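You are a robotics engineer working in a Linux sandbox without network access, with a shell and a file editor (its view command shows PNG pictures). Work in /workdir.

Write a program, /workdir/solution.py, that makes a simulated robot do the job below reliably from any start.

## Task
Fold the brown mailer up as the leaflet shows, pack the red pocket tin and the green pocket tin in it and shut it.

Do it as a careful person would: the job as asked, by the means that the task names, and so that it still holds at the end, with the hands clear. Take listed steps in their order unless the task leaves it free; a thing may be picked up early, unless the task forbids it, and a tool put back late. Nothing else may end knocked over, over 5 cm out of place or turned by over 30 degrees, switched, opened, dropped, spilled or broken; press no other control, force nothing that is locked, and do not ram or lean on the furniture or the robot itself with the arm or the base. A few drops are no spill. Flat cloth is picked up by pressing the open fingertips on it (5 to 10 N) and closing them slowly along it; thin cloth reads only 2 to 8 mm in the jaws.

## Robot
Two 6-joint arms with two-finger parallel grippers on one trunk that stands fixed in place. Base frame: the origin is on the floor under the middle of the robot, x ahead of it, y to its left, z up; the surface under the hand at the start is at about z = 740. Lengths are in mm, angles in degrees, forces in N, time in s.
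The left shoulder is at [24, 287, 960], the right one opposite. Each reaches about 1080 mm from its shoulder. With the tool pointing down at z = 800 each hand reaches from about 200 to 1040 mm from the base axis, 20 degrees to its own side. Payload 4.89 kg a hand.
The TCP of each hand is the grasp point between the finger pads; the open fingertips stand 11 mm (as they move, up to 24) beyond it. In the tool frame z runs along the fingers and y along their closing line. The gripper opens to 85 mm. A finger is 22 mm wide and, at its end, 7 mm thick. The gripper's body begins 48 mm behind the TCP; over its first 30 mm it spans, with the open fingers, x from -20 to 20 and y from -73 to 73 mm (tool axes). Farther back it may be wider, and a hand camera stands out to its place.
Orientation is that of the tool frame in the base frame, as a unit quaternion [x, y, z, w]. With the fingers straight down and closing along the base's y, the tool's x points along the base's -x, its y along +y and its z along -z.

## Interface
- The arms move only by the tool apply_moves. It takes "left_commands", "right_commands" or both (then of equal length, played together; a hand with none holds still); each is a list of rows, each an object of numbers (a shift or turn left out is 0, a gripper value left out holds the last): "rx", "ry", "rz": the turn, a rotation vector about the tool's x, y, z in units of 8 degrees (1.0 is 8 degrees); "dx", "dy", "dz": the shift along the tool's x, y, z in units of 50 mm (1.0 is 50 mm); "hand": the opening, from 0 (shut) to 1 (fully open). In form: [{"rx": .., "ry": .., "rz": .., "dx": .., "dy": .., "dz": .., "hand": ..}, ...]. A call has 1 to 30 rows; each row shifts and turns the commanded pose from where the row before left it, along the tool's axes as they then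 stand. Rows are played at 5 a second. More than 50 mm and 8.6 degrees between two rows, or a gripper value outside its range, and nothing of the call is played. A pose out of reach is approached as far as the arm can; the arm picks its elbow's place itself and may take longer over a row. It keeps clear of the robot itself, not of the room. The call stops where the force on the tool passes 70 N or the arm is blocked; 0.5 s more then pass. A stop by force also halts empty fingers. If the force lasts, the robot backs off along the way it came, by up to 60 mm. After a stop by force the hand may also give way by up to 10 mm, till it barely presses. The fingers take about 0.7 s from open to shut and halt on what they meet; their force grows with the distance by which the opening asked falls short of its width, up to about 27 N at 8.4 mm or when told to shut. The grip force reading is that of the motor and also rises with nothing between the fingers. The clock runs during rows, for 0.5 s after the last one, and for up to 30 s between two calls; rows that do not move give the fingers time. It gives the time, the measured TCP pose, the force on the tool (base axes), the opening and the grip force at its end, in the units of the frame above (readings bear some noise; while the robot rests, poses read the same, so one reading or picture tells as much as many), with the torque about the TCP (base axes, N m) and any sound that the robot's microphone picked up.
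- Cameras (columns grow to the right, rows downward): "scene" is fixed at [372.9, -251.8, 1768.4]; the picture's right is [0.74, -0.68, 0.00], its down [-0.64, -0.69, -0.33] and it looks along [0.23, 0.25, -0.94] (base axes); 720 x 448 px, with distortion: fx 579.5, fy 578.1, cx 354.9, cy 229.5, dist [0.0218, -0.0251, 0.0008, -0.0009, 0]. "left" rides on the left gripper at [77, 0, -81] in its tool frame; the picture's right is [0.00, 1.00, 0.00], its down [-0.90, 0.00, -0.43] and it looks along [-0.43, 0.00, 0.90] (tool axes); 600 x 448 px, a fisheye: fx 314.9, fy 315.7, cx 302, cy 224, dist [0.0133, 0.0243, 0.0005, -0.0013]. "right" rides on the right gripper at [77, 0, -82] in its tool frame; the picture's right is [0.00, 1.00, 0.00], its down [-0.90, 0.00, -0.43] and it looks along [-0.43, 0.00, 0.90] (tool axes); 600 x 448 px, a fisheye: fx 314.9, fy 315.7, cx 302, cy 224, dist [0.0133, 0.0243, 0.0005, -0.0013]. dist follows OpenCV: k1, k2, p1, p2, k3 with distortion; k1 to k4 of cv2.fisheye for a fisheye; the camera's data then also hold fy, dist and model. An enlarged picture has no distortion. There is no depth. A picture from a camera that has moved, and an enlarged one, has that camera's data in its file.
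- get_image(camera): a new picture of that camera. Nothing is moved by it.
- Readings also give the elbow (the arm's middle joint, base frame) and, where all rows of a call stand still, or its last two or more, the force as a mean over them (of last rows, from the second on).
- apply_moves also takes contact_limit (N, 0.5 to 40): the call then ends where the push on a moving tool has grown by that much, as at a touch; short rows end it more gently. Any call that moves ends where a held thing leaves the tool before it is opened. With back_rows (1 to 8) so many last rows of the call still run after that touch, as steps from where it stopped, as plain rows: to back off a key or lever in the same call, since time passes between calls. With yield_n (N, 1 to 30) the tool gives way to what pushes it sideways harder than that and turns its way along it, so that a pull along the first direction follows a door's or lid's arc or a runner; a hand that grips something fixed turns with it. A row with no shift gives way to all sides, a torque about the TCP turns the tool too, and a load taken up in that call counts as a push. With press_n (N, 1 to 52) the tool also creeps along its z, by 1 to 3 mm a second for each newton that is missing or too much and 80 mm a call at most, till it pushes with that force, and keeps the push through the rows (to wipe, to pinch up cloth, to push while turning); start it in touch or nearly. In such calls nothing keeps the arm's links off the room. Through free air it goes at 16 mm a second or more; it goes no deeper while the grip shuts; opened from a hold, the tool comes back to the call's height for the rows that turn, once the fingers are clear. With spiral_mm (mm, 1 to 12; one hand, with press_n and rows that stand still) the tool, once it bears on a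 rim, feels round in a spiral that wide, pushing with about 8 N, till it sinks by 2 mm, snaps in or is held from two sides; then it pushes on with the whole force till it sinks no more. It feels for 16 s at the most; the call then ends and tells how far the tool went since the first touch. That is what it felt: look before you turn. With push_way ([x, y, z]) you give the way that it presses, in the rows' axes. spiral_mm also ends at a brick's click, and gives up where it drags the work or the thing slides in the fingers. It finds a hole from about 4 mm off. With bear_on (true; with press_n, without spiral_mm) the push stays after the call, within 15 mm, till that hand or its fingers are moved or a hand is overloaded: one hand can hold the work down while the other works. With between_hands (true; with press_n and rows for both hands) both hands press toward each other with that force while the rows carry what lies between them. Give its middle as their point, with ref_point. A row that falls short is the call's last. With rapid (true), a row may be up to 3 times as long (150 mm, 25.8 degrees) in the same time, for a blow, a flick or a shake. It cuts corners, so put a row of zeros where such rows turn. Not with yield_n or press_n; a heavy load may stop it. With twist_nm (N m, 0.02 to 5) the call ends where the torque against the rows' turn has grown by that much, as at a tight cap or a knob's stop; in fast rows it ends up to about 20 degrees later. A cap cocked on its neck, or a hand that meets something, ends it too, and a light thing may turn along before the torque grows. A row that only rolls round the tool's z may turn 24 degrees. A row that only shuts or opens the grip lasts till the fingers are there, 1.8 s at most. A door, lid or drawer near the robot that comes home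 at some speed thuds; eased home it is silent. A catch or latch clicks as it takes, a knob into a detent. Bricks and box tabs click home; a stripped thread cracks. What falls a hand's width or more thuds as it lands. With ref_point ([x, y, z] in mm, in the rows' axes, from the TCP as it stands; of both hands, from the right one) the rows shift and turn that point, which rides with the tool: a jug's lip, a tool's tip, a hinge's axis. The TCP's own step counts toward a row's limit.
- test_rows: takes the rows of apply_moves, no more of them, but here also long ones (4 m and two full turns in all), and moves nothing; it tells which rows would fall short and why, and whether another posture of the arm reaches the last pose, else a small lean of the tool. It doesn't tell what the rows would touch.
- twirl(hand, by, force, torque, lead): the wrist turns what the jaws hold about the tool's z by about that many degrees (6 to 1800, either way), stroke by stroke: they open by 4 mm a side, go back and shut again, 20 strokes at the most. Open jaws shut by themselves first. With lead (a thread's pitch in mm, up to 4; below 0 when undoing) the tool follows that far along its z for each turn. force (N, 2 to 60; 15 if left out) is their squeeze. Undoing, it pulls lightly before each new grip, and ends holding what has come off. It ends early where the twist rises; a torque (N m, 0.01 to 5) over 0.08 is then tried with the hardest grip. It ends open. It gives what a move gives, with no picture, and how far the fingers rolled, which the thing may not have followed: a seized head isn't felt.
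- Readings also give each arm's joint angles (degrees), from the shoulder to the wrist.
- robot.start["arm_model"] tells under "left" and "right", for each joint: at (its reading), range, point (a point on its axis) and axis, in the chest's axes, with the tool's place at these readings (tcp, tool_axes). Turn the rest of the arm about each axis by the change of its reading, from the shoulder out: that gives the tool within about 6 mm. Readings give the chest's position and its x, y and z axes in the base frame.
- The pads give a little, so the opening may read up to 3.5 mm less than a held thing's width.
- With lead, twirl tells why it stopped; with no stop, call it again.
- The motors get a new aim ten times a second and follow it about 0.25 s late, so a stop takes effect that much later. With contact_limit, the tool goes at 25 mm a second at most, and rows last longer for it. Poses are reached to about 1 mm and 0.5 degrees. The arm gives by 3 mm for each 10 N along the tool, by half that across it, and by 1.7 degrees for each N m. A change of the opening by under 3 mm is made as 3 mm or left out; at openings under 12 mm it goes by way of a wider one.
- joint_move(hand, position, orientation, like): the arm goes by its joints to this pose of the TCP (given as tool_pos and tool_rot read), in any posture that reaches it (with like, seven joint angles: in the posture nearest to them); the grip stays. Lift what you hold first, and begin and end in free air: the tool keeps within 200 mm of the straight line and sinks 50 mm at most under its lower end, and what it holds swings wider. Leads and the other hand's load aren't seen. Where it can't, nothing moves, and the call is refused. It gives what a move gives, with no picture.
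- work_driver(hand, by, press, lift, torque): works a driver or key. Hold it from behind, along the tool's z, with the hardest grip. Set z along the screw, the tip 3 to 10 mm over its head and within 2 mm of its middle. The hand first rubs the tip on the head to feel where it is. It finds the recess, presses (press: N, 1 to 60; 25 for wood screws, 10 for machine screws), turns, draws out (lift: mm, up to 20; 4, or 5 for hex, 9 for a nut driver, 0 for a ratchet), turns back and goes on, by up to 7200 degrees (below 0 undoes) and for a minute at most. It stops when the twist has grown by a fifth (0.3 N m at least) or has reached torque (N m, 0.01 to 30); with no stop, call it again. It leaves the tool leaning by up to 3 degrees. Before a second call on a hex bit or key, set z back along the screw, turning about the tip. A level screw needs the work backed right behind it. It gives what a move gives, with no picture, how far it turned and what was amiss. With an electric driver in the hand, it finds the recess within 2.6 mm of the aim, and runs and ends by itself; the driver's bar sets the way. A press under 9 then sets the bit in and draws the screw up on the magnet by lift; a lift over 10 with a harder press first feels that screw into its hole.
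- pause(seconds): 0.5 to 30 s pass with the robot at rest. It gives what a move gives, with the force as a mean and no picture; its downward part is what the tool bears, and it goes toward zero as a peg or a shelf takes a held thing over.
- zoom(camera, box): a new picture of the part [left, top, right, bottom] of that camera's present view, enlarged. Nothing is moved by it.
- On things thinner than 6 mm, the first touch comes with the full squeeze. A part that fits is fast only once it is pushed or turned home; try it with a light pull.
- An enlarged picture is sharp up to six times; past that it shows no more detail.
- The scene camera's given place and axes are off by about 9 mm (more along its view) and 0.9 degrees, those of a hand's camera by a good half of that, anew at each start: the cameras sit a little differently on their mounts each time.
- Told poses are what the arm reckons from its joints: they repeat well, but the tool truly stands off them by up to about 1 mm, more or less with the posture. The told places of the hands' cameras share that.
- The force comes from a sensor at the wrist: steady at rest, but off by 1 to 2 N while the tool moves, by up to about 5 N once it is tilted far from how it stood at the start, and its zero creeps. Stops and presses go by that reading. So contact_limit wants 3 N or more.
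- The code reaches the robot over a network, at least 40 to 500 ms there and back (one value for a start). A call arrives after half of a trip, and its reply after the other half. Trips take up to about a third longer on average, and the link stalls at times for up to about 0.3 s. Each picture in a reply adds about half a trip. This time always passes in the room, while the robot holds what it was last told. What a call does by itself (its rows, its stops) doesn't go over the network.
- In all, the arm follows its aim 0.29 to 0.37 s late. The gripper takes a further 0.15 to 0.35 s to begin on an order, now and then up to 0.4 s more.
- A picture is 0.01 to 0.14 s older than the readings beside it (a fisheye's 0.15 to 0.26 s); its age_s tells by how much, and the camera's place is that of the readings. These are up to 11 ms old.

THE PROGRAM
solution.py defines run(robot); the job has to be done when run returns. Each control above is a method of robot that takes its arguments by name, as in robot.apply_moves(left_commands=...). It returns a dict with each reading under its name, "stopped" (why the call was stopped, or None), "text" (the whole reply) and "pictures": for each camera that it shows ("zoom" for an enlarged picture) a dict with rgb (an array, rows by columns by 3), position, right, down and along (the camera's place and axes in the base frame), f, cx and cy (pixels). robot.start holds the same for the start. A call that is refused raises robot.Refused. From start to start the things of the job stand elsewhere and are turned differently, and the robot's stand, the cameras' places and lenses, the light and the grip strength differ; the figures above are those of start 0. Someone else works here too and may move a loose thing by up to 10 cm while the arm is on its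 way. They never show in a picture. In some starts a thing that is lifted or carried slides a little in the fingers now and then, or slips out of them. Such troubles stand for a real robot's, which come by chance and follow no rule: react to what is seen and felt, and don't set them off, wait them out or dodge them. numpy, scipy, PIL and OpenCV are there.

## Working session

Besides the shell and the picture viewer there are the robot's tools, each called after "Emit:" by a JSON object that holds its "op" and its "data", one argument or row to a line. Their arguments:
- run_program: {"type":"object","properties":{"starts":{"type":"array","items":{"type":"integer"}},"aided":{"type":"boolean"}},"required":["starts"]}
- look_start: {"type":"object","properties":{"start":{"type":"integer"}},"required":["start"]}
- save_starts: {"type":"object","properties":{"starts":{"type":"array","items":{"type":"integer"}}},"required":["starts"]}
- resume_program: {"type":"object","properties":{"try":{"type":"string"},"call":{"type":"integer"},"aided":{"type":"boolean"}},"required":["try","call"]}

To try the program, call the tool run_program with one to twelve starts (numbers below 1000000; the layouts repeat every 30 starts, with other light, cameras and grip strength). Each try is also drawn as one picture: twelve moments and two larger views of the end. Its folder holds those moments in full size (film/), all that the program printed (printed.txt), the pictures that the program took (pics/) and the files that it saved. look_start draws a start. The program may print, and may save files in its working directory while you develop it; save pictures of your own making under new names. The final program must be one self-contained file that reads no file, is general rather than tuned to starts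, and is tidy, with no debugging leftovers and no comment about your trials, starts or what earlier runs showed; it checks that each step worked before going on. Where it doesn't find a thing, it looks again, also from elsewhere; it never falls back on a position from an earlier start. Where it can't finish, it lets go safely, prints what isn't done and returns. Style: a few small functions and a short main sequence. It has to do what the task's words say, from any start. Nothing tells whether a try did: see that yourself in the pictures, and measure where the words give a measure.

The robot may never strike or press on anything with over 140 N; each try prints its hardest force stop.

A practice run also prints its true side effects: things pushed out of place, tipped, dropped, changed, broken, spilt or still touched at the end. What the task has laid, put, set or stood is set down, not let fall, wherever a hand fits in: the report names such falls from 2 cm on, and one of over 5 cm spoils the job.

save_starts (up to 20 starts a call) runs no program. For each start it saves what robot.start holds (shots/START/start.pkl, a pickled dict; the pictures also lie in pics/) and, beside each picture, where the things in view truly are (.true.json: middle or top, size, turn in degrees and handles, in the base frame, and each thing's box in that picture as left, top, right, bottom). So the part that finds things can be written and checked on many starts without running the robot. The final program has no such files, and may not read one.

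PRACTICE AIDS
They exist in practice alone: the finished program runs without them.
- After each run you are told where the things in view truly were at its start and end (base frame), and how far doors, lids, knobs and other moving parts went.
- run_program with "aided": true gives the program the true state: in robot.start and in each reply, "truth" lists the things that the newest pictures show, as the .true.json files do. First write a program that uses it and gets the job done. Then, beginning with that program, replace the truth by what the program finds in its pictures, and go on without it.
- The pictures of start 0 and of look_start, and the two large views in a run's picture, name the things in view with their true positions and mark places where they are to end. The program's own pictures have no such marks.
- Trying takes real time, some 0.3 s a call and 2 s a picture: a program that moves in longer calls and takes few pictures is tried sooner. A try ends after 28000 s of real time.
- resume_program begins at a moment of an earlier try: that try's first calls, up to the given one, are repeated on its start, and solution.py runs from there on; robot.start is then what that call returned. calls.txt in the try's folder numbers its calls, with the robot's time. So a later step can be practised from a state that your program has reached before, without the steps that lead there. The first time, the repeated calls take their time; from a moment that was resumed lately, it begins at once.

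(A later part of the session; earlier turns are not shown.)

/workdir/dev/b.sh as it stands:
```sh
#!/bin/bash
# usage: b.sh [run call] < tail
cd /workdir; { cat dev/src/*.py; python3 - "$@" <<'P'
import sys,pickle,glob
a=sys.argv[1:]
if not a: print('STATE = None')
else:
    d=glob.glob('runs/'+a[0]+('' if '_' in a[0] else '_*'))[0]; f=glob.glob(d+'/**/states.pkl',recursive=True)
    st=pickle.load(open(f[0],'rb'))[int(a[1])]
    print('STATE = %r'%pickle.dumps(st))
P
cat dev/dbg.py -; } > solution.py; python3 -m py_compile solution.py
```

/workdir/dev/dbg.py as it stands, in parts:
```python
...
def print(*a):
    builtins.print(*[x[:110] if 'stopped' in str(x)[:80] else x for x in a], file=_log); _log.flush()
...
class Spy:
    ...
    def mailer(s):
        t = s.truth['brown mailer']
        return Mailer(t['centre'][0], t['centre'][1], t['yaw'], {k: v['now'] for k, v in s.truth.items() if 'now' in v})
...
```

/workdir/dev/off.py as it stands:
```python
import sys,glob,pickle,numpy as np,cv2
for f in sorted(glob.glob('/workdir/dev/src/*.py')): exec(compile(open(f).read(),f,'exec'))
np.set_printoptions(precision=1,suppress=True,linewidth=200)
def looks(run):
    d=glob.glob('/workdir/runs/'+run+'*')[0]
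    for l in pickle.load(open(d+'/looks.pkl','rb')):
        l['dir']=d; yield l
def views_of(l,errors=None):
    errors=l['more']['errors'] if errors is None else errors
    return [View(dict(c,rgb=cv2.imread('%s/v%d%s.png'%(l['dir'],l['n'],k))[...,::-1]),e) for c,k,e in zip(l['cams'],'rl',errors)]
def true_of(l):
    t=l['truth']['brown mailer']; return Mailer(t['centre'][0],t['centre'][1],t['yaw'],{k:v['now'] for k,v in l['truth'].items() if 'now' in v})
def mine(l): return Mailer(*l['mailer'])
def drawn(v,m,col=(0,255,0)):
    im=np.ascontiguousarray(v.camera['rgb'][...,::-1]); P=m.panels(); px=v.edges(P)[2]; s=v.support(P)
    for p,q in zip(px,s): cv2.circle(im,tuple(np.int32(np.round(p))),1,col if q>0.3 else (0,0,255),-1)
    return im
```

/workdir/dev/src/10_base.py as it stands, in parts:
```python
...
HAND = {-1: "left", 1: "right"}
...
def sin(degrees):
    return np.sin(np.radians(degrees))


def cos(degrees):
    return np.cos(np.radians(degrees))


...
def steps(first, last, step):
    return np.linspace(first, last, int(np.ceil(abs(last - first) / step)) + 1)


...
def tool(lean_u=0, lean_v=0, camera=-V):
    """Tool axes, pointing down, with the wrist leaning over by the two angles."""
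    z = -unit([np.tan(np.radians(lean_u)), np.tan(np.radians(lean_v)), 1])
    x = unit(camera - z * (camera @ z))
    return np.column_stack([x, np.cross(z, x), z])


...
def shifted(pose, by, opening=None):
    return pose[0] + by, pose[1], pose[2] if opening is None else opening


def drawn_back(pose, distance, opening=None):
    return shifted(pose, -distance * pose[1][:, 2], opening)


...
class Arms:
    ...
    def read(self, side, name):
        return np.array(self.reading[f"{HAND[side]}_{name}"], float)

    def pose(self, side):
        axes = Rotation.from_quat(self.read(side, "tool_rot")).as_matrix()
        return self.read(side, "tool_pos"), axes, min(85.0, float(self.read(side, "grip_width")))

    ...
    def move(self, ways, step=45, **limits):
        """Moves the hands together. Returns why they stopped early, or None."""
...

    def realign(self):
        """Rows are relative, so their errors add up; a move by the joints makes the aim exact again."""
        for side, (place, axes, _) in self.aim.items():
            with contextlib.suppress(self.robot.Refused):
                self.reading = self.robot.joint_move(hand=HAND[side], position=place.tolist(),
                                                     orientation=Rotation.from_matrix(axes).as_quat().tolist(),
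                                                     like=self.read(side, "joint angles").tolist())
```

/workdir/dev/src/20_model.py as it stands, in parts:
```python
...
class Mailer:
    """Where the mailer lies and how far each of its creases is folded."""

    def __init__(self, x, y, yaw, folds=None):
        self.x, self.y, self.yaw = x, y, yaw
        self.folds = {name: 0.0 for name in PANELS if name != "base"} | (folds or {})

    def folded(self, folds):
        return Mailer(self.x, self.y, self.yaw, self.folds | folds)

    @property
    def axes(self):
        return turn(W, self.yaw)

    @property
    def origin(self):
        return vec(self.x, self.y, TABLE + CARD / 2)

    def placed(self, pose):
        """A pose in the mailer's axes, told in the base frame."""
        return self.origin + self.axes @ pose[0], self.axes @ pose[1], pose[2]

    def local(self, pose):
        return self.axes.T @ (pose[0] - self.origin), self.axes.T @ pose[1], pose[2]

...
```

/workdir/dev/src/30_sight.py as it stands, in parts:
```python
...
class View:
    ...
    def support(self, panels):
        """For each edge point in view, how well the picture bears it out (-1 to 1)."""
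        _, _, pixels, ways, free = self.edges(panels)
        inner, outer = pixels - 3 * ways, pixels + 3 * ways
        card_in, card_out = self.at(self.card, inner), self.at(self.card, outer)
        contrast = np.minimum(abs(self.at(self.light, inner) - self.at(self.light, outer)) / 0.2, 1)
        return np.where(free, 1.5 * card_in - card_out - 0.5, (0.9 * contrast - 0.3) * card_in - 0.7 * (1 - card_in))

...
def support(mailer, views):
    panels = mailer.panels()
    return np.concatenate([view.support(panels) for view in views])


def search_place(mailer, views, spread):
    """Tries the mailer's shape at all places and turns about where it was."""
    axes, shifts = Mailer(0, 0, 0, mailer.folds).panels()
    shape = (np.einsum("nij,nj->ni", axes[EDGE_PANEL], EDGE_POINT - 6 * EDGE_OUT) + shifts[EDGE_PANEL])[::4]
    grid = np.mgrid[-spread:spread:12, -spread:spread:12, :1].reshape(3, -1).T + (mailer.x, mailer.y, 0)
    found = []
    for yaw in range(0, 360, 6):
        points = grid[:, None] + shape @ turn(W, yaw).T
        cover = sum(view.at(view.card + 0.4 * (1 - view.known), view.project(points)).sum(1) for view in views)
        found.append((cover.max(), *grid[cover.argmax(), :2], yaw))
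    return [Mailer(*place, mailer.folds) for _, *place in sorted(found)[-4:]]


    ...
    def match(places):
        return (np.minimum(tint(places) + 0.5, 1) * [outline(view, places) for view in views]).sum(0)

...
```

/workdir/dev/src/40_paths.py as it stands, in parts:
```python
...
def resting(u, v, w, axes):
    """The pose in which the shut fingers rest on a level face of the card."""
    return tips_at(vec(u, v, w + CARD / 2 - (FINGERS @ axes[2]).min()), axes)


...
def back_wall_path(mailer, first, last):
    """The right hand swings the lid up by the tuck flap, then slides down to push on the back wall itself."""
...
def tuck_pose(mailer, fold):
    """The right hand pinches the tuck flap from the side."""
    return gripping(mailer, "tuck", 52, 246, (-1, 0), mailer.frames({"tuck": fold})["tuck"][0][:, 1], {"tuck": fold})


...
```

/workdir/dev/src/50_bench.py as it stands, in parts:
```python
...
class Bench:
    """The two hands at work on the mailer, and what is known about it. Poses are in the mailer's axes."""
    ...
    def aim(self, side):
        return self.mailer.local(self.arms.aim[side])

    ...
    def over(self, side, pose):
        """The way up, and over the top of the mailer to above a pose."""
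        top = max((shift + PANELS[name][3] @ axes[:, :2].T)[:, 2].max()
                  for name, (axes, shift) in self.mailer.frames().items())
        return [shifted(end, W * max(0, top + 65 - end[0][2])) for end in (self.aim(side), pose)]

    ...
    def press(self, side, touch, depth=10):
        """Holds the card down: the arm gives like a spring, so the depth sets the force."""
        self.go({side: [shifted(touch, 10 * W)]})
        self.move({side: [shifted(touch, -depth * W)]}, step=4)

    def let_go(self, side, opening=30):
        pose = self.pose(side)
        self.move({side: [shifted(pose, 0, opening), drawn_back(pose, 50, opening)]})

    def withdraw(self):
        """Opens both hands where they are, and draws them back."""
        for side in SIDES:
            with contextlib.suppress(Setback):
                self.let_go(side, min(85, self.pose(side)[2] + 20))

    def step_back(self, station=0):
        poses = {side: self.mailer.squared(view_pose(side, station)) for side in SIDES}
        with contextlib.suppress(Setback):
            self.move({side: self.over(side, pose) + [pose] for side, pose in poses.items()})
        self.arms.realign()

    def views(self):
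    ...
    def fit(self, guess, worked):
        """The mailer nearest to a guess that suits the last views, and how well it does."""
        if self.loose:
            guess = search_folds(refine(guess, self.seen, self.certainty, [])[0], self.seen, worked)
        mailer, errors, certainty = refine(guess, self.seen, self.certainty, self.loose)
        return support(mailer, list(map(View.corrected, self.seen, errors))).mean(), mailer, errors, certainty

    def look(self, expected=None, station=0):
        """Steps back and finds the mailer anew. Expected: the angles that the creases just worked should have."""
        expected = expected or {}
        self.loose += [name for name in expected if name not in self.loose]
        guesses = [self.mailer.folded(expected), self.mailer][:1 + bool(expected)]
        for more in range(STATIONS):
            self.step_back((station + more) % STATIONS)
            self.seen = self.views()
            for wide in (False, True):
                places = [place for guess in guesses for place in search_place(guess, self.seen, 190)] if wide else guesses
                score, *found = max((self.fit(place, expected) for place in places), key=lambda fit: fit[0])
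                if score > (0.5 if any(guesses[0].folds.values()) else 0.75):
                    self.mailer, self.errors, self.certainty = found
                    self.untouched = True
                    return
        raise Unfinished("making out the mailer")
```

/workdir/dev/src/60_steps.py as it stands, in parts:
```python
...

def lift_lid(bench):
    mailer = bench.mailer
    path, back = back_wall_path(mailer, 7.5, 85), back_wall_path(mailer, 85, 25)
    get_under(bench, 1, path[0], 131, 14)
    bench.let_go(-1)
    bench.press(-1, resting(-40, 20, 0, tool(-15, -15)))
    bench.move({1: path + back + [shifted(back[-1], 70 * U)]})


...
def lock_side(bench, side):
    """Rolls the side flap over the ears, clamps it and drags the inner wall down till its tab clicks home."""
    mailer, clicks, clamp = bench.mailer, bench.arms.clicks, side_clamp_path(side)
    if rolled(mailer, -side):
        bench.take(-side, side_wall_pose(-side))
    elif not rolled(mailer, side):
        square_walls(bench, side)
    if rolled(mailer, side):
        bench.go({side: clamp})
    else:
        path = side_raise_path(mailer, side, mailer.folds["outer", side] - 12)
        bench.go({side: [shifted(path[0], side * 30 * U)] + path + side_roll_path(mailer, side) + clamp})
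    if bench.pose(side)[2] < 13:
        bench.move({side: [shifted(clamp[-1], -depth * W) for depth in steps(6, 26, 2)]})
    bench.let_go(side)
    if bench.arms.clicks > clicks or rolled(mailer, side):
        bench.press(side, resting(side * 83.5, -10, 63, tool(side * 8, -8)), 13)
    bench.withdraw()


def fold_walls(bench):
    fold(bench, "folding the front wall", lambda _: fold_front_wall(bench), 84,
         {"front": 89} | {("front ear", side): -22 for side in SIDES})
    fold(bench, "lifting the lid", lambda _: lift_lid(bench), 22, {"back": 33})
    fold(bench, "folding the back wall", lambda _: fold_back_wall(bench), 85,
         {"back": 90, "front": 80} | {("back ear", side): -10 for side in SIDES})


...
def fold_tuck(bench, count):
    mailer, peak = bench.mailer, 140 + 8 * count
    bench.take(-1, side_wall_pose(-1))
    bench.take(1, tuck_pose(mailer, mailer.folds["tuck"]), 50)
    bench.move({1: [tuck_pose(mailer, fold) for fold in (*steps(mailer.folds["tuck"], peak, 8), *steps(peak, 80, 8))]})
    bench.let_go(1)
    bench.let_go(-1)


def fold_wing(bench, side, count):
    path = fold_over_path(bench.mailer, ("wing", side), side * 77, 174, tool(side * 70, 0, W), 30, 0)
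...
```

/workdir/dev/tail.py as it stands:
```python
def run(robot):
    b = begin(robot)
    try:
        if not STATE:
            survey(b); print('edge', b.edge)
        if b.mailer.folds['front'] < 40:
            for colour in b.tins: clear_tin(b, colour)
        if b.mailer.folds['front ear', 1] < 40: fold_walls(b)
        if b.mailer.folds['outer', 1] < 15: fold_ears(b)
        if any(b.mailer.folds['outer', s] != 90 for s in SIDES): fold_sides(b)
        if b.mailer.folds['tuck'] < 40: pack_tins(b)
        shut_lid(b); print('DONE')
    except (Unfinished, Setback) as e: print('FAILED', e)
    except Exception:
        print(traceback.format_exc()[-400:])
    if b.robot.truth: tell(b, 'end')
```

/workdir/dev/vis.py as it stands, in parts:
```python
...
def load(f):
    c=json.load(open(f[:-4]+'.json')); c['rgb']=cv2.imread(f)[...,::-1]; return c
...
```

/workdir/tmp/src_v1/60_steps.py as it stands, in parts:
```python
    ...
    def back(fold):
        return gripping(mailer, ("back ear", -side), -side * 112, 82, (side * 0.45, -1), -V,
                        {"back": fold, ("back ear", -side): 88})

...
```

Emit:
{"op": "run_program", "data": {
  "starts": [8,3,18],
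  "aided": true
}}

```text
start 8: the program ran to its end; ended at 273 s after 145 calls; force stops 0; side effects: none; picture: runs/041_start8/film.png
truly, at the start (base frame, mm): brown mailer middle [554.0, 1.0, 741.0], turned -127.0 degrees; red pocket tin middle [744.0, 230.0, 749.0], turned -80.0 degrees; brown mailer inside top [557.0, -1.0, 743.0], turned -127.0 degrees; green pocket tin middle [615.0, -408.0, 749.0], turned 18.0 degrees; brown mailer left front ear middle [553.0, 136.0, 741.0], turned to -0.0 degrees (shut 90.0, open 0.0); brown mailer right lid wing middle [625.0, -178.0, 741.0], turned to 0.0 degrees (shut 90.0, open 0.0); brown mailer left outer wall middle [626.0, 97.0, 741.0], turned to -0.0 degrees (shut 90.0, open 0.0); brown mailer front wall middle [488.0, 51.0, 741.0], turned to 0.0 degrees (shut 90.0, open 0.0); brown mailer left wall top middle [647.0, 125.0, 741.0], turned to -0.0 degrees (shut 90.0, open 0.0); brown mailer left inner wall middle [667.0, 152.0, 741.0], turned to -0.0 degrees (shut 90.0, open 0.0); brown mailer tuck flap middle [748.0, -144.0, 741.0], turned to -0.0 degrees (shut 90.0, open 0.0); brown mailer lid middle [685.0, -98.0, 741.0], turned to -0.0 degrees (shut 90.0, open 0.0); brown mailer right back ear middle [555.0, -134.0, 741.0], turned to 0.0 degrees (shut 90.0, open 0.0); brown mailer left back ear middle [684.0, 38.0, 741.0], turned to 0.0 degrees (shut 90.0, open 0.0); brown mailer back wall middle [620.0, -49.0, 741.0], turned to -0.0 degrees (shut 90.0, open 0.0); brown mailer right front ear middle [424.0, -36.0, 741.0], turned to -0.0 degrees (shut 90.0, open 0.0)
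truly, at the end (base frame, mm): brown mailer middle [494.0, 4.0, 769.0], turned -87.0 degrees; red pocket tin middle [659.0, 340.0, 749.0], turned -80.0 degrees; brown mailer inside top [499.0, 5.0, 768.0], turned -87.0 degrees; green pocket tin middle [615.0, -408.0, 749.0], turned 18.0 degrees; brown mailer right front ear middle [467.0, -104.0, 825.0], turned to -13.5 degrees (shut 90.0, open 0.0); brown mailer left front ear middle [455.0, 109.0, 825.0], turned to -13.5 degrees (shut 90.0, open 0.0); brown mailer left wall top middle [487.0, 159.0, 770.0], turned to 1.1 degrees (shut 90.0, open 0.0); brown mailer right wall top middle [502.0, -150.0, 769.0], turned to -0.1 degrees (shut 90.0, open 0.0); brown mailer left outer wall middle [488.0, 124.0, 769.0], turned to 0.6 degrees (shut 90.0, open 0.0); brown mailer right outer wall middle [501.0, -116.0, 769.0], turned to -0.0 degrees (shut 90.0, open 0.0); brown mailer left inner wall middle [486.0, 193.0, 771.0], turned to 1.2 degrees (shut 90.0, open 0.0); brown mailer right inner wall middle [504.0, -184.0, 769.0], turned to 0.0 degrees (shut 90.0, open 0.0); brown mailer front wall middle [466.0, 3.0, 824.0], turned to 87.5 degrees (shut 90.0, open 0.0); brown mailer left back ear middle [562.0, 116.0, 742.0], turned to 1.1 degrees (shut 90.0, open 0.0); brown mailer right back ear middle [574.0, -99.0, 742.0], turned to 0.0 degrees (shut 90.0, open 0.0); brown mailer back wall middle [570.0, 8.0, 742.0], turned to 31.7 degrees (shut 90.0, open 0.0)
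truly, parts that move: brown mailer left front ear turns from 90 (shut) to 0 (open) degrees: -0 at the start, -27.9 to -0 on the way, -13.5 at the end; brown mailer right lid wing turns from 90 (shut) to 0 (open) degrees: 0 at the start, 0 to 4 on the way, 1 at the end; brown mailer left outer wall turns from 90 (shut) to 0 (open) degrees: -0 at the start, -0 to 6.6 on the way, 0.6 at the end; brown mailer front wall turns from 90 (shut) to 0 (open) degrees: 0 at the start, 0 to 147 on the way, 87.5 at the end; brown mailer left wall top turns from 90 (shut) to 0 (open) degrees: -0 at the start, -0 to 3.2 on the way, 1.1 at the end; brown mailer left inner wall turns from 90 (shut) to 0 (open) degrees: -0 at the start, -0 to 2.7 on the way, 1.2 at the end; brown mailer tuck flap turns from 90 (shut) to 0 (open) degrees: -0 at the start, -0 to 1.4 on the way, 1.4 at the end; brown mailer lid turns from 90 (shut) to 0 (open) degrees: -0 at the start, -0 to 3.5 on the way, 0.8 at the end

start 3: the program ran to its end; ended at 770 s after 432 calls; force stops 0; side effects: none; picture: runs/041_start3/film.png
truly, at the start (base frame, mm): brown mailer middle [686.0, 27.0, 741.0], turned 116.0 degrees; red pocket tin middle [665.0, 370.0, 749.0], turned 71.0 degrees; brown mailer inside top [683.0, 26.0, 743.0], turned 116.0 degrees; green pocket tin middle [809.0, -196.0, 749.0], turned 125.0 degrees; brown mailer right inner wall middle [604.0, 197.0, 741.0], turned to -0.0 degrees (shut 90.0, open 0.0); brown mailer right wall top middle [619.0, 167.0, 741.0], turned to -0.0 degrees (shut 90.0, open 0.0); brown mailer right front ear middle [713.0, 160.0, 741.0], turned to -0.0 degrees (shut 90.0, open 0.0); brown mailer right outer wall middle [634.0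, 136.0, 741.0], turned to -0.0 degrees (shut 90.0, open 0.0); brown mailer left lid wing middle [582.0, -134.0, 741.0], turned to 0.0 degrees (shut 90.0, open 0.0); brown mailer lid middle [538.0, -44.0, 741.0], turned to -0.0 degrees (shut 90.0, open 0.0); brown mailer tuck flap middle [468.0, -78.0, 741.0], turned to -0.0 degrees (shut 90.0, open 0.0); brown mailer left back ear middle [660.0, -105.0, 741.0], turned to 0.0 degrees (shut 90.0, open 0.0); brown mailer back wall middle [611.0, -9.0, 741.0], turned to -0.0 degrees (shut 90.0, open 0.0); brown mailer right back ear middle [566.0, 89.0, 741.0], turned to 0.0 degrees (shut 90.0, open 0.0); brown mailer front wall middle [761.0, 63.0, 741.0], turned to 0.0 degrees (shut 90.0, open 0.0); brown mailer right lid wing middle [495.0, 46.0, 741.0], turned to 0.0 degrees (shut 90.0, open 0.0)
truly, at the end (base frame, mm): brown mailer middle [581.0, 10.0, 741.0], turned -93.0 degrees; brown mailer right wall top middle [577.0, -75.0, 804.0], turned to 91.7 degrees (shut 90.0, open 0.0); brown mailer left wall top middle [586.0, 95.0, 804.0], turned to 91.6 degrees (shut 90.0, open 0.0); brown mailer right lid wing middle [579.0, -64.0, 779.0], turned to 97.0 degrees (shut 90.0, open 0.0); brown mailer right outer wall middle [576.0, -79.0, 773.0], turned to 89.6 degrees (shut 90.0, open 0.0); brown mailer left lid wing middle [587.0, 84.0, 779.0], turned to 96.2 degrees (shut 90.0, open 0.0); brown mailer right inner wall middle [577.0, -71.0, 774.0], turned to 87.7 degrees (shut 90.0, open 0.0); brown mailer left outer wall middle [586.0, 98.0, 773.0], turned to 89.6 degrees (shut 90.0, open 0.0); brown mailer left inner wall middle [586.0, 91.0, 774.0], turned to 87.7 degrees (shut 90.0, open 0.0); brown mailer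 lid middle [581.0, 10.0, 802.0], turned to 91.5 degrees (shut 90.0, open 0.0); brown mailer front wall middle [529.0, 13.0, 773.0], turned to 89.3 degrees (shut 90.0, open 0.0); brown mailer tuck flap middle [532.0, 12.0, 772.0], turned to 88.1 degrees (shut 90.0, open 0.0); brown mailer back wall middle [632.0, 7.0, 773.0], turned to 91.1 degrees (shut 90.0, open 0.0)
truly, parts that move: brown mailer right inner wall turns from 90 (shut) to 0 (open) degrees: -0 at the start, -0 to 108.9 on the way, 87.7 at the end; brown mailer right wall top turns from 90 (shut) to 0 (open) degrees: -0 at the start, -0 to 98.6 on the way, 91.7 at the end; brown mailer right front ear turns from 90 (shut) to 0 (open) degrees: -0 at the start, -38.7 to 167.4 on the way, 89.4 at the end; brown mailer right outer wall turns from 90 (shut) to 0 (open) degrees: -0 at the start, -0 to 90.4 on the way, 89.6 at the end; brown mailer left lid wing turns from 90 (shut) to 0 (open) degrees: 0 at the start, 0 to 172 on the way, 96.2 at the end; brown mailer lid turns from 90 (shut) to 0 (open) degrees: -0 at the start, -1.2 to 91.5 on the way, 91.5 at the end; brown mailer tuck flap turns from 90 (shut) to 0 (open) degrees: -0 at the start, -0 to 109.2 on the way, 88.1 at the end; brown mailer left back ear turns from 90 (shut) to 0 (open) degrees: 0 at the start, -34.1 to 169.5 on the way, 89.5 at the end

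start 18: the program ran to its end; ended at 834 s after 452 calls; force stops 0; side effects: none; picture: runs/041_start18/film.png
truly, at the start (base frame, mm): brown mailer middle [709.0, -62.0, 741.0], turned 171.0 degrees; red pocket tin middle [818.0, 203.0, 749.0], turned -178.0 degrees; brown mailer inside top [708.0, -66.0, 743.0], turned 171.0 degrees; green pocket tin middle [853.0, -332.0, 749.0], turned 168.0 degrees; brown mailer right front ear middle [616.0, 36.0, 741.0], turned to -0.0 degrees (shut 90.0, open 0.0); brown mailer tuck flap middle [670.0, -301.0, 741.0], turned to -0.0 degrees (shut 90.0, open 0.0); brown mailer front wall middle [722.0, 20.0, 741.0], turned to 0.0 degrees (shut 90.0, open 0.0); brown mailer lid middle [683.0, -224.0, 741.0], turned to -0.0 degrees (shut 90.0, open 0.0); brown mailer left lid wing middle [781.0, -240.0, 741.0], turned to 0.0 degrees (shut 90.0, open 0.0); brown mailer right outer wall middle [590.0, -43.0, 741.0], turned to -0.0 degrees (shut 90.0, open 0.0); brown mailer right lid wing middle [584.0, -208.0, 741.0], turned to 0.0 degrees (shut 90.0, open 0.0); brown mailer right wall top middle [556.0, -37.0, 741.0], turned to -0.0 degrees (shut 90.0, open 0.0); brown mailer right inner wall middle [522.0, -32.0, 741.0], turned to -0.0 degrees (shut 90.0, open 0.0); brown mailer left front ear middle [828.0, 2.0, 741.0], turned to -0.0 degrees (shut 90.0, open 0.0); brown mailer back wall middle [696.0, -144.0, 741.0], turned to -0.0 degrees (shut 90.0, open 0.0); brown mailer left back ear middle [802.0, -159.0, 741.0], turned to 0.0 degrees (shut 90.0, open 0.0)
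truly, at the end (base frame, mm): brown mailer middle [622.0, 13.0, 741.0], turned -92.0 degrees; brown mailer right wall top middle [618.0, -72.0, 804.0], turned to 92.4 degrees (shut 90.0, open 0.0); brown mailer left wall top middle [625.0, 99.0, 804.0], turned to 91.9 degrees (shut 90.0, open 0.0); brown mailer right lid wing middle [620.0, -61.0, 779.0], turned to 96.0 degrees (shut 90.0, open 0.0); brown mailer right outer wall middle [618.0, -75.0, 773.0], turned to 89.6 degrees (shut 90.0, open 0.0); brown mailer left lid wing middle [626.0, 88.0, 779.0], turned to 95.9 degrees (shut 90.0, open 0.0); brown mailer right inner wall middle [618.0, -68.0, 774.0], turned to 86.9 degrees (shut 90.0, open 0.0); brown mailer left outer wall middle [626.0, 102.0, 773.0], turned to 89.6 degrees (shut 90.0, open 0.0); brown mailer left inner wall middle [625.0, 95.0, 774.0], turned to 87.5 degrees (shut 90.0, open 0.0); brown mailer lid middle [622.0, 13.0, 802.0], turned to 91.5 degrees (shut 90.0, open 0.0); brown mailer front wall middle [570.0, 16.0, 773.0], turned to 89.3 degrees (shut 90.0, open 0.0); brown mailer tuck flap middle [573.0, 16.0, 772.0], turned to 88.1 degrees (shut 90.0, open 0.0); brown mailer back wall middle [673.0, 11.0, 773.0], turned to 91.1 degrees (shut 90.0, open 0.0)
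truly, parts that move: brown mailer right front ear turns from 90 (shut) to 0 (open) degrees: -0 at the start, -28.7 to 171.2 on the way, 89.4 at the end; brown mailer tuck flap turns from 90 (shut) to 0 (open) degrees: -0 at the start, -0.7 to 107.3 on the way, 88.1 at the end; brown mailer front wall turns from 90 (shut) to 0 (open) degrees: 0 at the start, 0 to 147.2 on the way, 89.3 at the end; brown mailer lid turns from 90 (shut) to 0 (open) degrees: -0 at the start, -2.3 to 91.5 on the way, 91.5 at the end; brown mailer left lid wing turns from 90 (shut) to 0 (open) degrees: 0 at the start, 0 to 172 on the way, 95.9 at the end; brown mailer right outer wall turns from 90 (shut) to 0 (open) degrees: -0 at the start, -0 to 90.4 on the way, 89.6 at the end; brown mailer right lid wing turns from 90 (shut) to 0 (open) degrees: 0 at the start, -9.3 to 172 on the way, 96 at the end; brown mailer right wall top turns from 90 (shut) to 0 (open) degrees: -0 at the start, -0 to 98.2 on the way, 92.4 at the end
```

```bash
cd /workdir; for s in 8 3 18; do echo == $s; cut -c1-150 runs/041_start$s/log.txt | sed -E 's/ +/ /g' | tr '\n' ';' ; echo; done; tail -22 runs/041_start8/full.txt | cut -c1-190 | sed -E 's/ (FE|BE|[oti])[lrLR][=?]-?[0-9]+//g'
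```

```text
== 8
#6 look s0.96 [554 1 -127] d[-1.4 2.5 -0.1] ;#12 look s0.95 [554 1 -127] d[-3.0 1.1 -0.1] ;#18 look s0.94 [554 1 -127] ;#24 look s0.95 [554 1 -127] ;edge 368.0;#56 look s0.95 [554 1 -127] ;#69 look s0.96 [454 13 -99] ;#82 look s0.94 [452 0 -92] d[-2.0 0.4 0.1] ;#98 fr s0.86 [455 -1 -89] fr=88 FEr=-14 FEl=-14;#111 look s0.85 [486 0 -90] fr=88;FAILED making out the mailer;#145 end | [494 4 769] y-87 t32 FEl=-14 fr=88 ba=32 FEr=-14 | L[2 -1 1] e[0 0 0] w0 R[0 0 0] e[0 0 -1] w0;
== 3
#6 look s0.95 [686 27 116] ;#12 look s0.94 [686 27 116] d[1.6 1.1 -0.3] ;#18 look s0.96 [686 27 116] ;#24 look s0.95 [686 27 116] ;edge 472.0;#56 look s0.95 [686 27 116] ;#76 look s0.93 [629 -2 -178] ;#90 look s0.96 [554 10 -98] ;#106 fr s0.89 [558 8 -96] fr=89(86!) FEr=-20 FEl=-20;#119 look s0.89 [588 1 -90] fr=86;#141 ba s0.88 [588 3 -89] fr=87(84!) ba?33(33);#158 ba s0.76 [586 3 -90] fr?84(81) ba?90(91) BEr=-17 BEl=-17;#174 FEr s0.72 [586 3 -90] fr?77(74) ba?89(91) FEr=92;#190 BEr s0.79 [585 3 -91] fr?77(74) ba?74(75) BEr=91;#206 FEl s0.81 [584 3 -91] fr?76(73) ba?74(75) FEl=95;#222 BEl s0.81 [584 3 -91] fr?76(73) ba?71(72) BEl=93;#240 oR s0.76 [583 4 -91] fr?72(71) ba?72(72) oR=40;#258 oL s0.74 [584 4 -92] fr?72(71) ba?72(72) oL=40; #272 {'heard': 'click'};#284 oR s0.76 [583 4 -92] fr?88(87) ba?88(89) FEr=89 BEr?89(92) oR=90 tR=94 iR=85; #293 {'heard': 'click'};#305 oL s0.72 [583 11 -92] fr?89(88) ba?89(90) FEl=89(101!) BEl?90(102) oL=90 tL=95 iL=84;#323 look s0.73 [583 11 -92] ; #323 red [-13 -1 11] d[ 1.9 -1.3];#335 look s0.74 [583 12 -92] ; #335 red [-34 0 11] d[ 1.2 -3.1];#353 look s0.74 [583 12 -92] ; #353 green [24 13 11] d[ 1. -0.3]; #364 {'right hand out of reach, approached as far as the arm can': "row 4 (row 4: the arm can't take that pose from this posture; short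 by 11.0 mm a;#369 tu s0.63 [583 11 -92] tu=69;#385 wR s0.75 [582 11 -92] wR=97;#401 wL s0.74 [582 10 -92] wL=96;#415 li s0.66 [581 10 -93] li=38;#432 li s0.70 [581 10 -93] li=92 tu?88(84);DONE;#432 end | [581 10 741] y-93 t0 iR=88 tR=92 FEr=89 oR=90 wL=96 li=92 tu?88 BEl?90 ba?91 BEr=90 fr?89 wR=97 oL=90 tL=92 iL=88 FEl=89 | L[1 -1 -3] e[0 0;
== 18
#6 look s0.94 [709 -62 171] d[-7.2 0.3 -0.1] ;#12 look s0.93 [709 -62 171] d[-2.7 -0.2 -0.2] ;#18 look s0.90 [709 -62 171] ;#24 look s0.95 [709 -62 171] ;edge 516.0;#56 look s0.95 [709 -62 171] ;#70 look s0.95 [709 -62 171] ;#83 look s0.96 [686 -13 -175] ;#97 look s0.96 [598 18 -102] ;#110 look s0.95 [599 0 -91] ;#126 fr s0.88 [603 -1 -89] fr=88 FEr=-14 FEl=-14;#139 look s0.83 [633 1 -90] fr=87;#161 ba s0.85 [632 3 -89] fr=88 ba?33(33);#178 ba s0.75 [629 3 -90] fr?79(79) ba?91(92) BEr=-23 BEl=-23;#194 FEr s0.72 [629 3 -90] fr?75(74) ba?91(92) FEr=95;#210 BEr s0.79 [628 3 -91] fr?75(75) ba?77(78) BEr=90;#226 FEl s0.79 [626 3 -91] fr?74(74) ba?77(78) FEl=96;#242 BEl s0.81 [626 3 -91] fr?74(74) ba?74(75) BEl=93;#260 oR s0.80 [626 4 -91] fr?74(74) ba?74(75) oR=39;#278 oL s0.79 [626 4 -91] fr?73(73) ba?75(75) oL=40; #292 {'heard': 'click'};#304 oR s0.78 [625 4 -91] fr?88(88) ba?89(89) FEr=89 BEr?89(90) oR=90 tR=94 iR=85; #313 {'heard': 'click'};#325 oL s0.75 [625 14 -91] fr?89(89) ba?89(90) FEl=89 BEl?90(91) oL=90 tL=95 iL=84;#343 look s0.75 [625 14 -91] ; #343 red [-12 -1 11] d[-0.4 -0.9];#355 look s0.75 [625 15 -91] ; #355 red [-34 -1 11] d[ 0.8 -1.4];#373 look s0.77 [625 15 -91] ; #373 green [24 11 11] d[ 0. -1.]; #384 {'right hand out of reach, approached as far as the arm can': "row 4 (row 4: the arm can't take that pose from this posture; short by 11.0 mm a;#389 tu s0.59 [625 15 -91] d[-2.3 -0.6 -0.0] tu=68;#405 wR s0.76 [624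 14 -91] wR=96;#421 wL s0.76 [624 14 -91] wL=96;#435 li s0.68 [622 13 -92] d[-2.0 -0.2 -0.2] li=38;#452 li s0.66 [622 13 -92] d[-1.7 -0.7 -0.5] li?92(93) tu?88(84);DONE;#452 end | [622 13 741] y-92 t0 FEr=89 tu?88 fr?89 li?92 wL=96 oR=90 wR=96 tR=92 iR=87 FEl=90 ba?91 BEl=90 BEr=90 oL=90 tL=92 iL=88 | L[-1 0 0] e[0 0 ;
   in place 0.82 0.52
#103 take | [455 -1 742] y-89 t0 fr=90 | L[1 0 0] e[0 0 0] w3 R[-1 1 -1] e[0 0 1] w0
#104 carry_back | [486 0 742] y-90 t0 fr=90 | L[1 -1 1] e[0 0 -1] w3 R[-1 1 -1] e[0 0 1] w0
#105 let_go | [486 0 742] y-90 t0 fr=88 | L[2 -1 0] e[-1 0 0] w30 R[-1 0 -1] e[0 0 1] w0
#106 step_back | [486 0 742] y-90 t0 fr=88 | L[2 -1 1] e[0 0 0] w0 R[-1 1 0] e[0 0 0] w0
#112 take | [486 0 742] y-90 t0 fr=88 | L[1 0 0] e[0 0 0] w30 R[-1 1 0] e[0 0 0] w0
   in place 0.82 0.75
#116 take | [486 0 742] y-90 t0 fr=88 | L[1 -1 0] e[0 0 0] w3 R[-1 0 0] e[0 0 0] w0
#117 get_under | [486 4 773] y-90 t14 fr=88 | L[2 -1 1] e[0 0 0] w3 R[-1 1 0] e[0 0 0] w0
#118 get_under | [486 4 773] y-90 t14 fr=88 | L[2 -1 0] e[0 0 0] w3 R[1 0 -1] e[0 0 0] w0
#119 get_under | [486 4 773] y-90 t14 fr=88 | L[2 -1 0] e[0 0 0] w3 R[0 0 0] e[0 0 0] w0
#120 get_under | [486 4 773] y-90 t14 fr=88 | L[2 -1 0] e[0 0 0] w3 R[0 0 -1] e[0 -1 0] w0
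#121 get_under | [486 1 753] y-89 t13 wR=4 fr=101 | L[-2 -1 6] e[0 0 2] w3 R[2 0 -1] e[0 -1 0] w0
#122 let_go | [486 3 744] y-89 t3 fr=88 li=2 ba=2 | L[2 0 0] e[0 0 0] w30 R[1 0 -1] e[0 -1 0] w0
#123 press | [485 3 744] y-88 t3 fr=88 li=2 ba=2 | L[0 0 0] e[0 0 0] w0 R[0 0 -1] e[0 -1 0] w0
#124 press | [485 3 744] y-88 t3 fr=88 li=2 ba=2 | L[1 0 1] e[0 0 0] w0 R[1 0 -1] e[0 0 0] w0
#125 press | [485 3 741] y-88 t0 fr=88 li=4 ba=5 | L[-1 0 19] e[0 0 8] w0 R[0 0 -1] e[0 -1 0] w0
#126 lift_lid | [486 4 741] y-87 t0 fr=88 ba=32 | L[-2 0 19] e[-1 0 8] w0 R[0 0 -1] e[-1 0 0] w0
#127 lift_lid | [486 4 741] y-87 t0 fr=88 ba=32 | L[-2 1 19] e[-1 0 8] w0 R[0 0 -1] e[-1 0 0] w0
#128 step_back | [494 4 769] y-87 t32 fr=88 ba=32 | L[1 -2 0] e[1 0 0] w0 R[0 1 0] e[0 1 0] w0
#134 step_back | [494 4 769] y-87 t32 fr=88 ba=32 | L[1 0 0] e[1 0 0] w0 R[1 0 0] e[-1 0 0] w0
#140 step_back | [494 4 769] y-87 t32 fr=88 ba=32 | L[2 -1 1] e[0 0 0] w0 R[0 0 0] e[0 -1 0] w0
```

```bash
cd /workdir; grep -E "^#(35[4-9]|36[0-9]) " runs/041_start3/full.txt | sed -E 's/\|.*(tu[=?][0-9]+).*\|/\1/; s/\| \[.*\|//' | cut -c1-120; python3 - <<'E'
exec(open('/workdir/dev/off.py').read())
for l in looks('041_start3'):
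    if l['n']==369:
        m=mine(l); p=m.local(l['aim'][1]); print(p[0],p[1][:,2],p[1][:,0]); print(m.local(l['aim'][-1])[0])
import pickle
s=pickle.load(open('/workdir/shots/3/start.pkl','rb')); print(s['arm_model']['right'])
E
awk '/lock_side|press/ && NR>1' runs/041_start3/full.txt | grep -E "^#(27[0-9]|29[0-9])" | sed -E 's/ (FE|BE)[lrLR][=?]-?[0-9]+//g' | cut -c1-200
```

```text
#354 take  L[1 1 0] e[0 0 0] w30 R[-1 0 1] e[0 0 0] w0
#358 take  L[1 1 -1] e[1 0 -1] w10 R[0 0 2] e[0 0 0] w0
#359 take  L[1 1 -1] e[0 0 -1] w10 R[-2 0 -1] e[0 0 0] w50
#360 take  L[1 1 0] e[1 0 -1] w10 R[-2 0 -2] e[0 0 -1] w3
#361 fold_tuck tu=80 L[2 1 -1] e[0 0 0] w10 R[-3 -1 -1] e[0 0 0] w3
#362 let_go tu=69 L[0 2 -1] e[0 0 0] w10 R[-3 -1 -1] e[0 0 0] w30
#363 let_go tu=69 L[1 1 -1] e[0 0 0] w30 R[-3 0 -1] e[0 0 0] w30
#364 step_back tu=69 L[1 1 -1] e[86 32 -51] w30 R[-2 -1 -1] e[-51 91 -14] w0
[126.1  18.5 285. ] [-1.  0. -0.] [-0.  -1.   0.2]
[-84.7 -56.1 248.2]
{'at': [16.84, 9.08, 0.0, 95.42, 104.5, 89.98, 16.87], 'range': [[-170.0, 170.0], [-95.0, 112.0], [0.0, 0.0], [2.0, 164.0], [-66.0, 273.0], [-170.0, 170.0], [-175.0, 175.0]], 'point': [[60.0, -420.0, 0.0], [20.0, -287.9, 0.0], [20.0, -287.9, 0.0], [122.2, -393.9, 419.7], [485.4, -283.9, 321.6], [448.6, -162.3, 321.6], [544.3, -133.3, 221.6]], 'axis': [[0.0, 0.0, 1.0], [-0.2898, 0.9571, 0.0], [0.0, 0.0, 0.0], [-0.2898, 0.9571, 0.0], [0.2898, -0.9571, 0.0], [-0.9571, -0.2898, 0.0], [-0.0001, 0.0003, -1.0]], 'slides': [False, False, False, False, False, False, False], 'tcp': [544.3, -133.3, 79.5], 'tool_axes': [[-1.0, 0.0004, 0.0001], [0.0004, 1.0, 0.0003], [-0.0001, 0.0003, -1.0]]}
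#270 lock_side | [584 3 742] y-92 t0 iR=37 tR=99 oR=90 ba=88 fr=88 oL=39 | L[2 -2 3] e[0 0 1] w3 R[-1 1 2] e[0 0 0] w46
#271 lock_side | [583 3 741] y-92 t0 iR=109 tR=71 oR=90 ba=88 fr=88 oL=39 | L[1 -2 2] e[0 0 1] w3 R[-2 2 4] e[0 0 1] w9
#272 lock_side | [584 3 742] y-92 t0 iR=86 tR=94 oR=90 ba=88 fr=88 oL=39 | L[1 1 0] e[1 0 1] w3 R[5 -9 48] e[0 1 20] w9
#274 press | [584 4 742] y-92 t0 iR=86 tR?94 oR?90 ba=88 fr=88 oL=39 | L[-1 -1 0] e[0 0 1] w3 R[-1 0 0] e[0 1 0] w0
#275 press | [584 4 742] y-92 t0 iR=86 tR=94 oR=90 ba?88 fr=88 oL=39 | L[0 -1 1] e[0 0 1] w3 R[-1 0 1] e[-1 1 0] w0
#276 press | [584 4 741] y-92 t0 iR=85 tR=94 oR=90 ba?88 fr=88 oL=39 | L[1 2 -2] e[0 0 1] w3 R[2 -6 28] e[-2 0 11] w0
#290 lock_side | [583 3 742] y-92 t0 iR=86 tR=94 oR=90 ba=89 fr=88 oL?39 | L[0 -1 -2] e[0 1 0] w0 R[0 0 2] e[0 0 -1] w10
#291 lock_side | [583 3 742] y-92 t0 iR=86 tR=94 oR=90 ba?89 fr=89 oL=90 tL=99 iL=36 | L[0 0 2] e[-1 0 1] w46 R[1 -1 2] e[0 0 -1] w10
#292 lock_side | [583 3 742] y-92 t0 iR=86 tR=94 oR=90 ba?89 fr=89 oL=90 tL=71 iL=109 | L[0 0 3] e[0 0 1] w9 R[1 0 2] e[0 0 -1] w10
#293 lock_side | [583 3 742] y-92 t0 iR=86 tR=94 oR=90 ba?89 fr=89 oL=90 tL=95 iL=86 | L[-5 -7 44] e[0 2 19] w10 R[2 1 2] e[0 -1 0] w10
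#295 press | [583 3 742] y-92 t0 iR=86 tR=94 oR=90 ba=89 fr=89 oL?90 tL=93 iL=86 | L[-1 -1 -1] e[0 0 0] w0 R[1 0 2] e[0 0 -1] w10
#296 press | [583 3 742] y-92 t0 iR=86 tR=94 oR=90 ba?89 fr?89 oL=90 tL=93 iL=86 | L[0 0 -1] e[0 0 0] w0 R[1 0 2] e[0 0 -1] w10
#297 press | [583 3 742] y-92 t0 iR=86 tR=94 oR=90 ba?89 fr?89 oL=90 tL=94 iL=85 | L[0 -6 26] e[1 1 12] w0 R[0 1 2] e[0 -1 -1] w10
```

```bash
cd /workdir; python3 - <<'E'
def sub(p,a,b):
    s=open(p).read(); assert s.count(a)==1,(p,a,s.count(a)); open(p,'w').write(s.replace(a,b))
B,S,P,H,T=['dev/src/'+n+'.py' for n in ('10_base','30_sight','40_paths','50_bench','60_steps')]
s=open(B).read(); i=s.index('    def realign')
open(B,'w').write(s[:i]+'''    def realign(self, side, pose):
        """Rows are relative, so their errors add up; a move by the joints makes the aim exact again."""
        with contextlib.suppress(self.robot.Refused):
            self.reading = self.robot.joint_move(hand=HAND[side], position=pose[0].tolist(),
                                                 orientation=Rotation.from_matrix(pose[1]).as_quat().tolist(),
                                                 like=self.read(side, "joint angles").tolist())
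            self.aim[side] = (*(self.pose(side) if self.reading["stopped"] else pose)[:2], self.aim[side][2])

''')
sub(H,"        self.arms.realign()\n","        for side, pose in poses.items():\n            self.arms.realign(side, self.mailer.placed(pose))\n")
sub(T,'''    path, back = back_wall_path(mailer, 7.5, 85), back_wall_path(mailer, 85, 25)''','''    path, back = back_wall_path(mailer, 7.5, 95), back_wall_path(mailer, 95, 30)''')
sub(T,'''    bench.move({1: path + back + [shifted(back[-1], 70 * U)]})''','''    bench.move({1: path})
    bench.robot.pause(seconds=10)
    bench.move({1: back + [shifted(back[-1], 70 * U)]})''')
sub(T,'''def lift_lid(bench):
''','''def lift_lid(bench):
    """Creases the back wall so far that the lid's weight can't tip the mailer over."""
''')
sub(T,'22, {"back": 33})','28, {"back": 45})')
sub(T,'''        bench.press(side, resting(side * 83.5, -10, 63, tool(side * 8, -8)), 13)
    bench.withdraw()
''','''        top = resting(side * 83.5, -10, 63, tool(side * 8, -8))
        bench.press(side, top, 18)
        bench.move({side: [shifted(top, 20 * W)]}, step=10)
    bench.let_go(-side)
''')
sub(T,'''    bench.let_go(1)
    bench.let_go(-1)

''','''    bench.let_go(1)
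    bench.move({1: [drawn_back(tuck_pose(mailer, 0), 60, 30)]})
    bench.let_go(-1)

''')
E
cat > tmp/t4.py <<'E'
exec(open('/workdir/dev/off.py').read())
import time
from multiprocessing import Pool
def job(l):
    b=Bench.__new__(Bench); b.__dict__.update(l['more']); b.seen=views_of(l); t=true_of(l); rng=np.random.default_rng(l['n']); out='%s #%d'%(l['dir'][-3:],l['n'])
    for d in (25,50,95):
        a=rng.uniform(0,360); m=mine(l); g=Mailer(m.x+d*cos(a),m.y+d*sin(a),m.yaw+rng.uniform(-1,1)*d/4,m.folds)
        ip=support(g,b.seen).mean()
        s,f,*_=b.fit(g,{}); e=np.hypot(f.x-t.x,f.y-t.y); t0=time.time()
        s2,f2,*_=max((b.fit(p,{}) for p in search_place(g,b.seen,190)),key=lambda f:f[0])
        out+=' | %.2f: %.2f/%.0f w%.2f/%.0f'%(ip,s,e,s2,np.hypot(f2.x-t.x,f2.y-t.y))
    return out
L=[]
for run in ('041_start3',):
    A=list(looks(run))
    for a,b in zip(A,A[1:]):
        if a['why']=='look' and a['n']>100: a['mailer']=b['mailer']; a['more']=b['more']; L.append(a)
for o in Pool(4).map(job,L): print(o)
E
nproc; time python3 tmp/t4.py
```

```text
2
rt3 #106 | -0.10: 0.89/1 w0.89/1 | -0.19: 0.88/1 w0.89/1 | -0.23: -0.22/93 w0.89/1
rt3 #119 | -0.11: 0.89/1 w0.89/1 | -0.18: 0.41/16 w0.89/1 | -0.20: -0.12/78 w0.89/1
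rt3 #141 | 0.01: 0.88/1 w0.88/1 | -0.13: -0.10/51 w0.88/2 | -0.35: -0.35/93 w0.88/1
rt3 #158 | -0.12: 0.76/1 w0.76/1 | -0.34: -0.33/55 w0.76/1 | -0.29: -0.29/101 w0.76/1
rt3 #174 | -0.11: 0.72/1 w0.72/1 | -0.16: -0.09/42 w0.72/1 | -0.14: -0.13/99 w0.72/1
rt3 #190 | -0.22: 0.79/1 w0.79/1 | -0.09: -0.06/48 w0.79/1 | -0.33: -0.27/81 w0.79/1
rt3 #206 | -0.11: 0.80/1 w0.80/1 | -0.07: -0.06/56 w0.80/1 | -0.18: -0.15/90 w0.80/1
rt3 #222 | -0.26: 0.80/1 w0.80/1 | -0.22: 0.78/2 w0.80/1 | -0.20: -0.16/96 w0.80/1
rt3 #240 | -0.17: 0.79/1 w0.80/1 | 0.07: 0.28/18 w0.80/1 | -0.31: -0.28/90 w0.80/1
rt3 #258 | -0.21: 0.74/1 w0.74/1 | -0.17: 0.05/50 w0.74/1 | -0.32: -0.25/96 w0.74/1
rt3 #284 | -0.19: 0.74/2 w0.74/2 | -0.41: -0.26/37 w0.74/2 | -0.39: -0.36/85 w0.74/2
rt3 #305 | -0.09: 0.73/2 w0.07/56 | -0.37: -0.09/33 w0.19/52 | -0.24: -0.20/89 w0.73/1
rt3 #323 | -0.10: 0.73/1 w0.73/1 | -0.10: 0.06/42 w0.74/1 | -0.27: -0.27/88 w0.74/1
rt3 #335 | -0.22: 0.73/1 w0.74/1 | -0.07: -0.07/50 w0.74/1 | -0.21: -0.06/85 w0.74/1
rt3 #353 | -0.16: 0.74/1 w0.74/1 | -0.19: -0.13/48 w0.74/1 | -0.10: -0.10/101 w0.74/1
rt3 #369 | -0.17: 0.58/3 w-0.04/90 | -0.32: -0.28/45 w0.06/51 | -0.40: -0.37/90 w-0.05/100
rt3 #385 | -0.19: 0.75/2 w0.75/2 | -0.35: -0.01/36 w0.75/2 | -0.22: -0.19/104 w0.75/2
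rt3 #401 | -0.15: 0.74/2 w0.74/2 | -0.32: -0.08/31 w0.74/2 | -0.27: -0.20/114 w0.74/2
rt3 #415 | 0.03: 0.33/11 w0.66/1 | -0.35: -0.30/47 w0.66/1 | -0.41: -0.37/105 w0.66/1
real	2m3.247s
user	3m26.824s
sys	0m24.728s
```

```bash
cd /workdir; python3 - <<'E'
def sub(p,a,b):
    s=open(p).read(); assert s.count(a)==1,(p,a,s.count(a)); open(p,'w').write(s.replace(a,b))
B,S,P,H,T=['dev/src/'+n+'.py' for n in ('10_base','30_sight','40_paths','50_bench','60_steps')]
sub(S,"    for yaw in range(0, 360, 6):\n","    for yaw in range(0, 360, 6) if mailer.flat else mailer.yaw + steps(-36, 36, 6):\n")
sub(S,"    return [Mailer(*place, mailer.folds) for _, *place in sorted(found)[-4:]]","    return [Mailer(*place, mailer.folds) for _, *place in sorted(found)[-5:]]")
sub(H,"(0.5 if any(guesses[0].folds.values()) else 0.75)","(0.75 if guesses[0].flat else 0.5)")
sub('dev/src/20_model.py','''    @property
    def axes(self):''','''    @property
    def flat(self):
        return not any(self.folds.values())

    @property
    def axes(self):''')
E
sed -i "s/and a\['n'\]>100/and a['n'] in (305,369,335,415,389,325)/; s/('041_start3',)/('041_start3','041_start18')/" tmp/t4.py; python3 tmp/t4.py
```

```text
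rt3 #305 | -0.09: 0.73/2 w0.73/1 | -0.37: -0.09/33 w0.73/1 | -0.24: -0.20/89 w0.73/1
rt3 #335 | -0.22: 0.73/1 w0.74/1 | -0.07: -0.07/50 w0.74/2 | -0.21: -0.06/85 w0.74/1
rt3 #369 | -0.17: 0.58/3 w0.63/1 | -0.32: -0.28/45 w0.63/1 | -0.40: -0.37/90 w0.63/1
rt3 #415 | 0.03: 0.33/11 w0.66/1 | -0.35: -0.30/47 w0.66/1 | -0.41: -0.37/105 w0.66/1
t18 #325 | -0.11: 0.74/2 w0.74/2 | -0.41: -0.31/45 w0.74/2 | -0.23: -0.19/94 w0.74/2
t18 #389 | 0.02: 0.21/8 w0.59/3 | -0.39: -0.38/53 w0.59/3 | -0.30: -0.24/88 w0.59/3
```

```bash
cd /workdir; cat > dev/s.py <<'E'
import sys,glob,re
for d in sorted(glob.glob('/workdir/runs/%s*'%sys.argv[1])):
    L=[re.sub(' +',' ',l.strip()) for l in open(d+'/log.txt')]; seq=[]; odd=[]; smin=9
    for l in L:
        m=re.match(r'#(\d+) (\w+) s([\d.-]+) \[([^\]]*)\](.*)',l)
        if m:
            n,w,s,pos,rest=m.groups(); smin=min(smin,float(s))
            if w=='look':
                if 'fr' not in rest and int(n)>30 and int(n)<200 and (not seq or seq[-1]!='[%s]'%pos): seq.append('[%s]'%pos)
            else:
                v=re.search(r'\b'+w+r'[=?](-?\d+)',rest); seq.append(w+(v.group(1) if v else '?'))
            big=[x for x in re.findall(r'(\w+)[=?](-?\d+)\((-?\d+)!?\)',rest) if abs(int(x[1])-int(x[2]))>7 and x[0][1:2]!='E']
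            dd=re.search(r'd\[([^\]]*)\]',rest)
            if big or dd and int(n)>20 and max(abs(float(x)) for x in dd.group(1).split())>3.5: odd.append(l[:140])
        elif "'heard': 'click'" in l: seq.append('*')
        elif re.match(r'#\d+ (red|green) \[-?\d+ -?\d+ 11\] d\[',l): seq.append(l.split(' d[')[0].split(' ',1)[1].replace(' 11]',']').replace('ed ','').replace('reen ',''))
        elif ' end | ' in l: seq.append('END '+' '.join(re.findall(r'\b(?:li|tu|t[LR]|w[LR])[=?]-?\d+',l)))
        elif l.startswith('edge') or l=='DONE': seq.append(l)
        else: odd.append(l[:150])
    print(d.split('/')[-1],'s>=%.2f'%smin,*seq)
    for l in odd[:int(sys.argv[2]) if len(sys.argv)>2 else 12]: print('    ',l)
E
python3 dev/s.py 041; dev/b.sh < dev/tail.py
```

```text
041_start18 s>=0.59 edge 516.0 [709 -62 171] [686 -13 -175] [598 18 -102] [599 0 -91] fr88 ba33 ba91 FEr95 BEr90 FEl96 BEl93 oR39 oL40 * oR90 * oL90 r[-12 -1] r[-34 -1] g[24 11] tu68 wR96 wL96 li38 li92 DONE END tu?88 li?92 wL=96 wR=96 tR=92 tL=92
     #384 {'right hand out of reach, approached as far as the arm can': "row 4 (row 4: the arm can't take that pose from this posture; short by 11.0 mm and
041_start3 s>=0.63 edge 472.0 [686 27 116] [629 -2 -178] [554 10 -98] fr89 ba33 ba90 FEr92 BEr91 FEl95 BEl93 oR40 oL40 * oR90 * oL90 r[-13 -1] r[-34 0] g[24 13] tu69 wR97 wL96 li38 li92 DONE END tR=92 wL=96 li=92 tu?88 wR=97 tL=92
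     #364 {'right hand out of reach, approached as far as the arm can': "row 4 (row 4: the arm can't take that pose from this posture; short by 11.0 mm and
041_start8 s>=0.85 edge 368.0 [554 1 -127] [454 13 -99] [452 0 -92] fr88 END 
     FAILED making out the mailer
```

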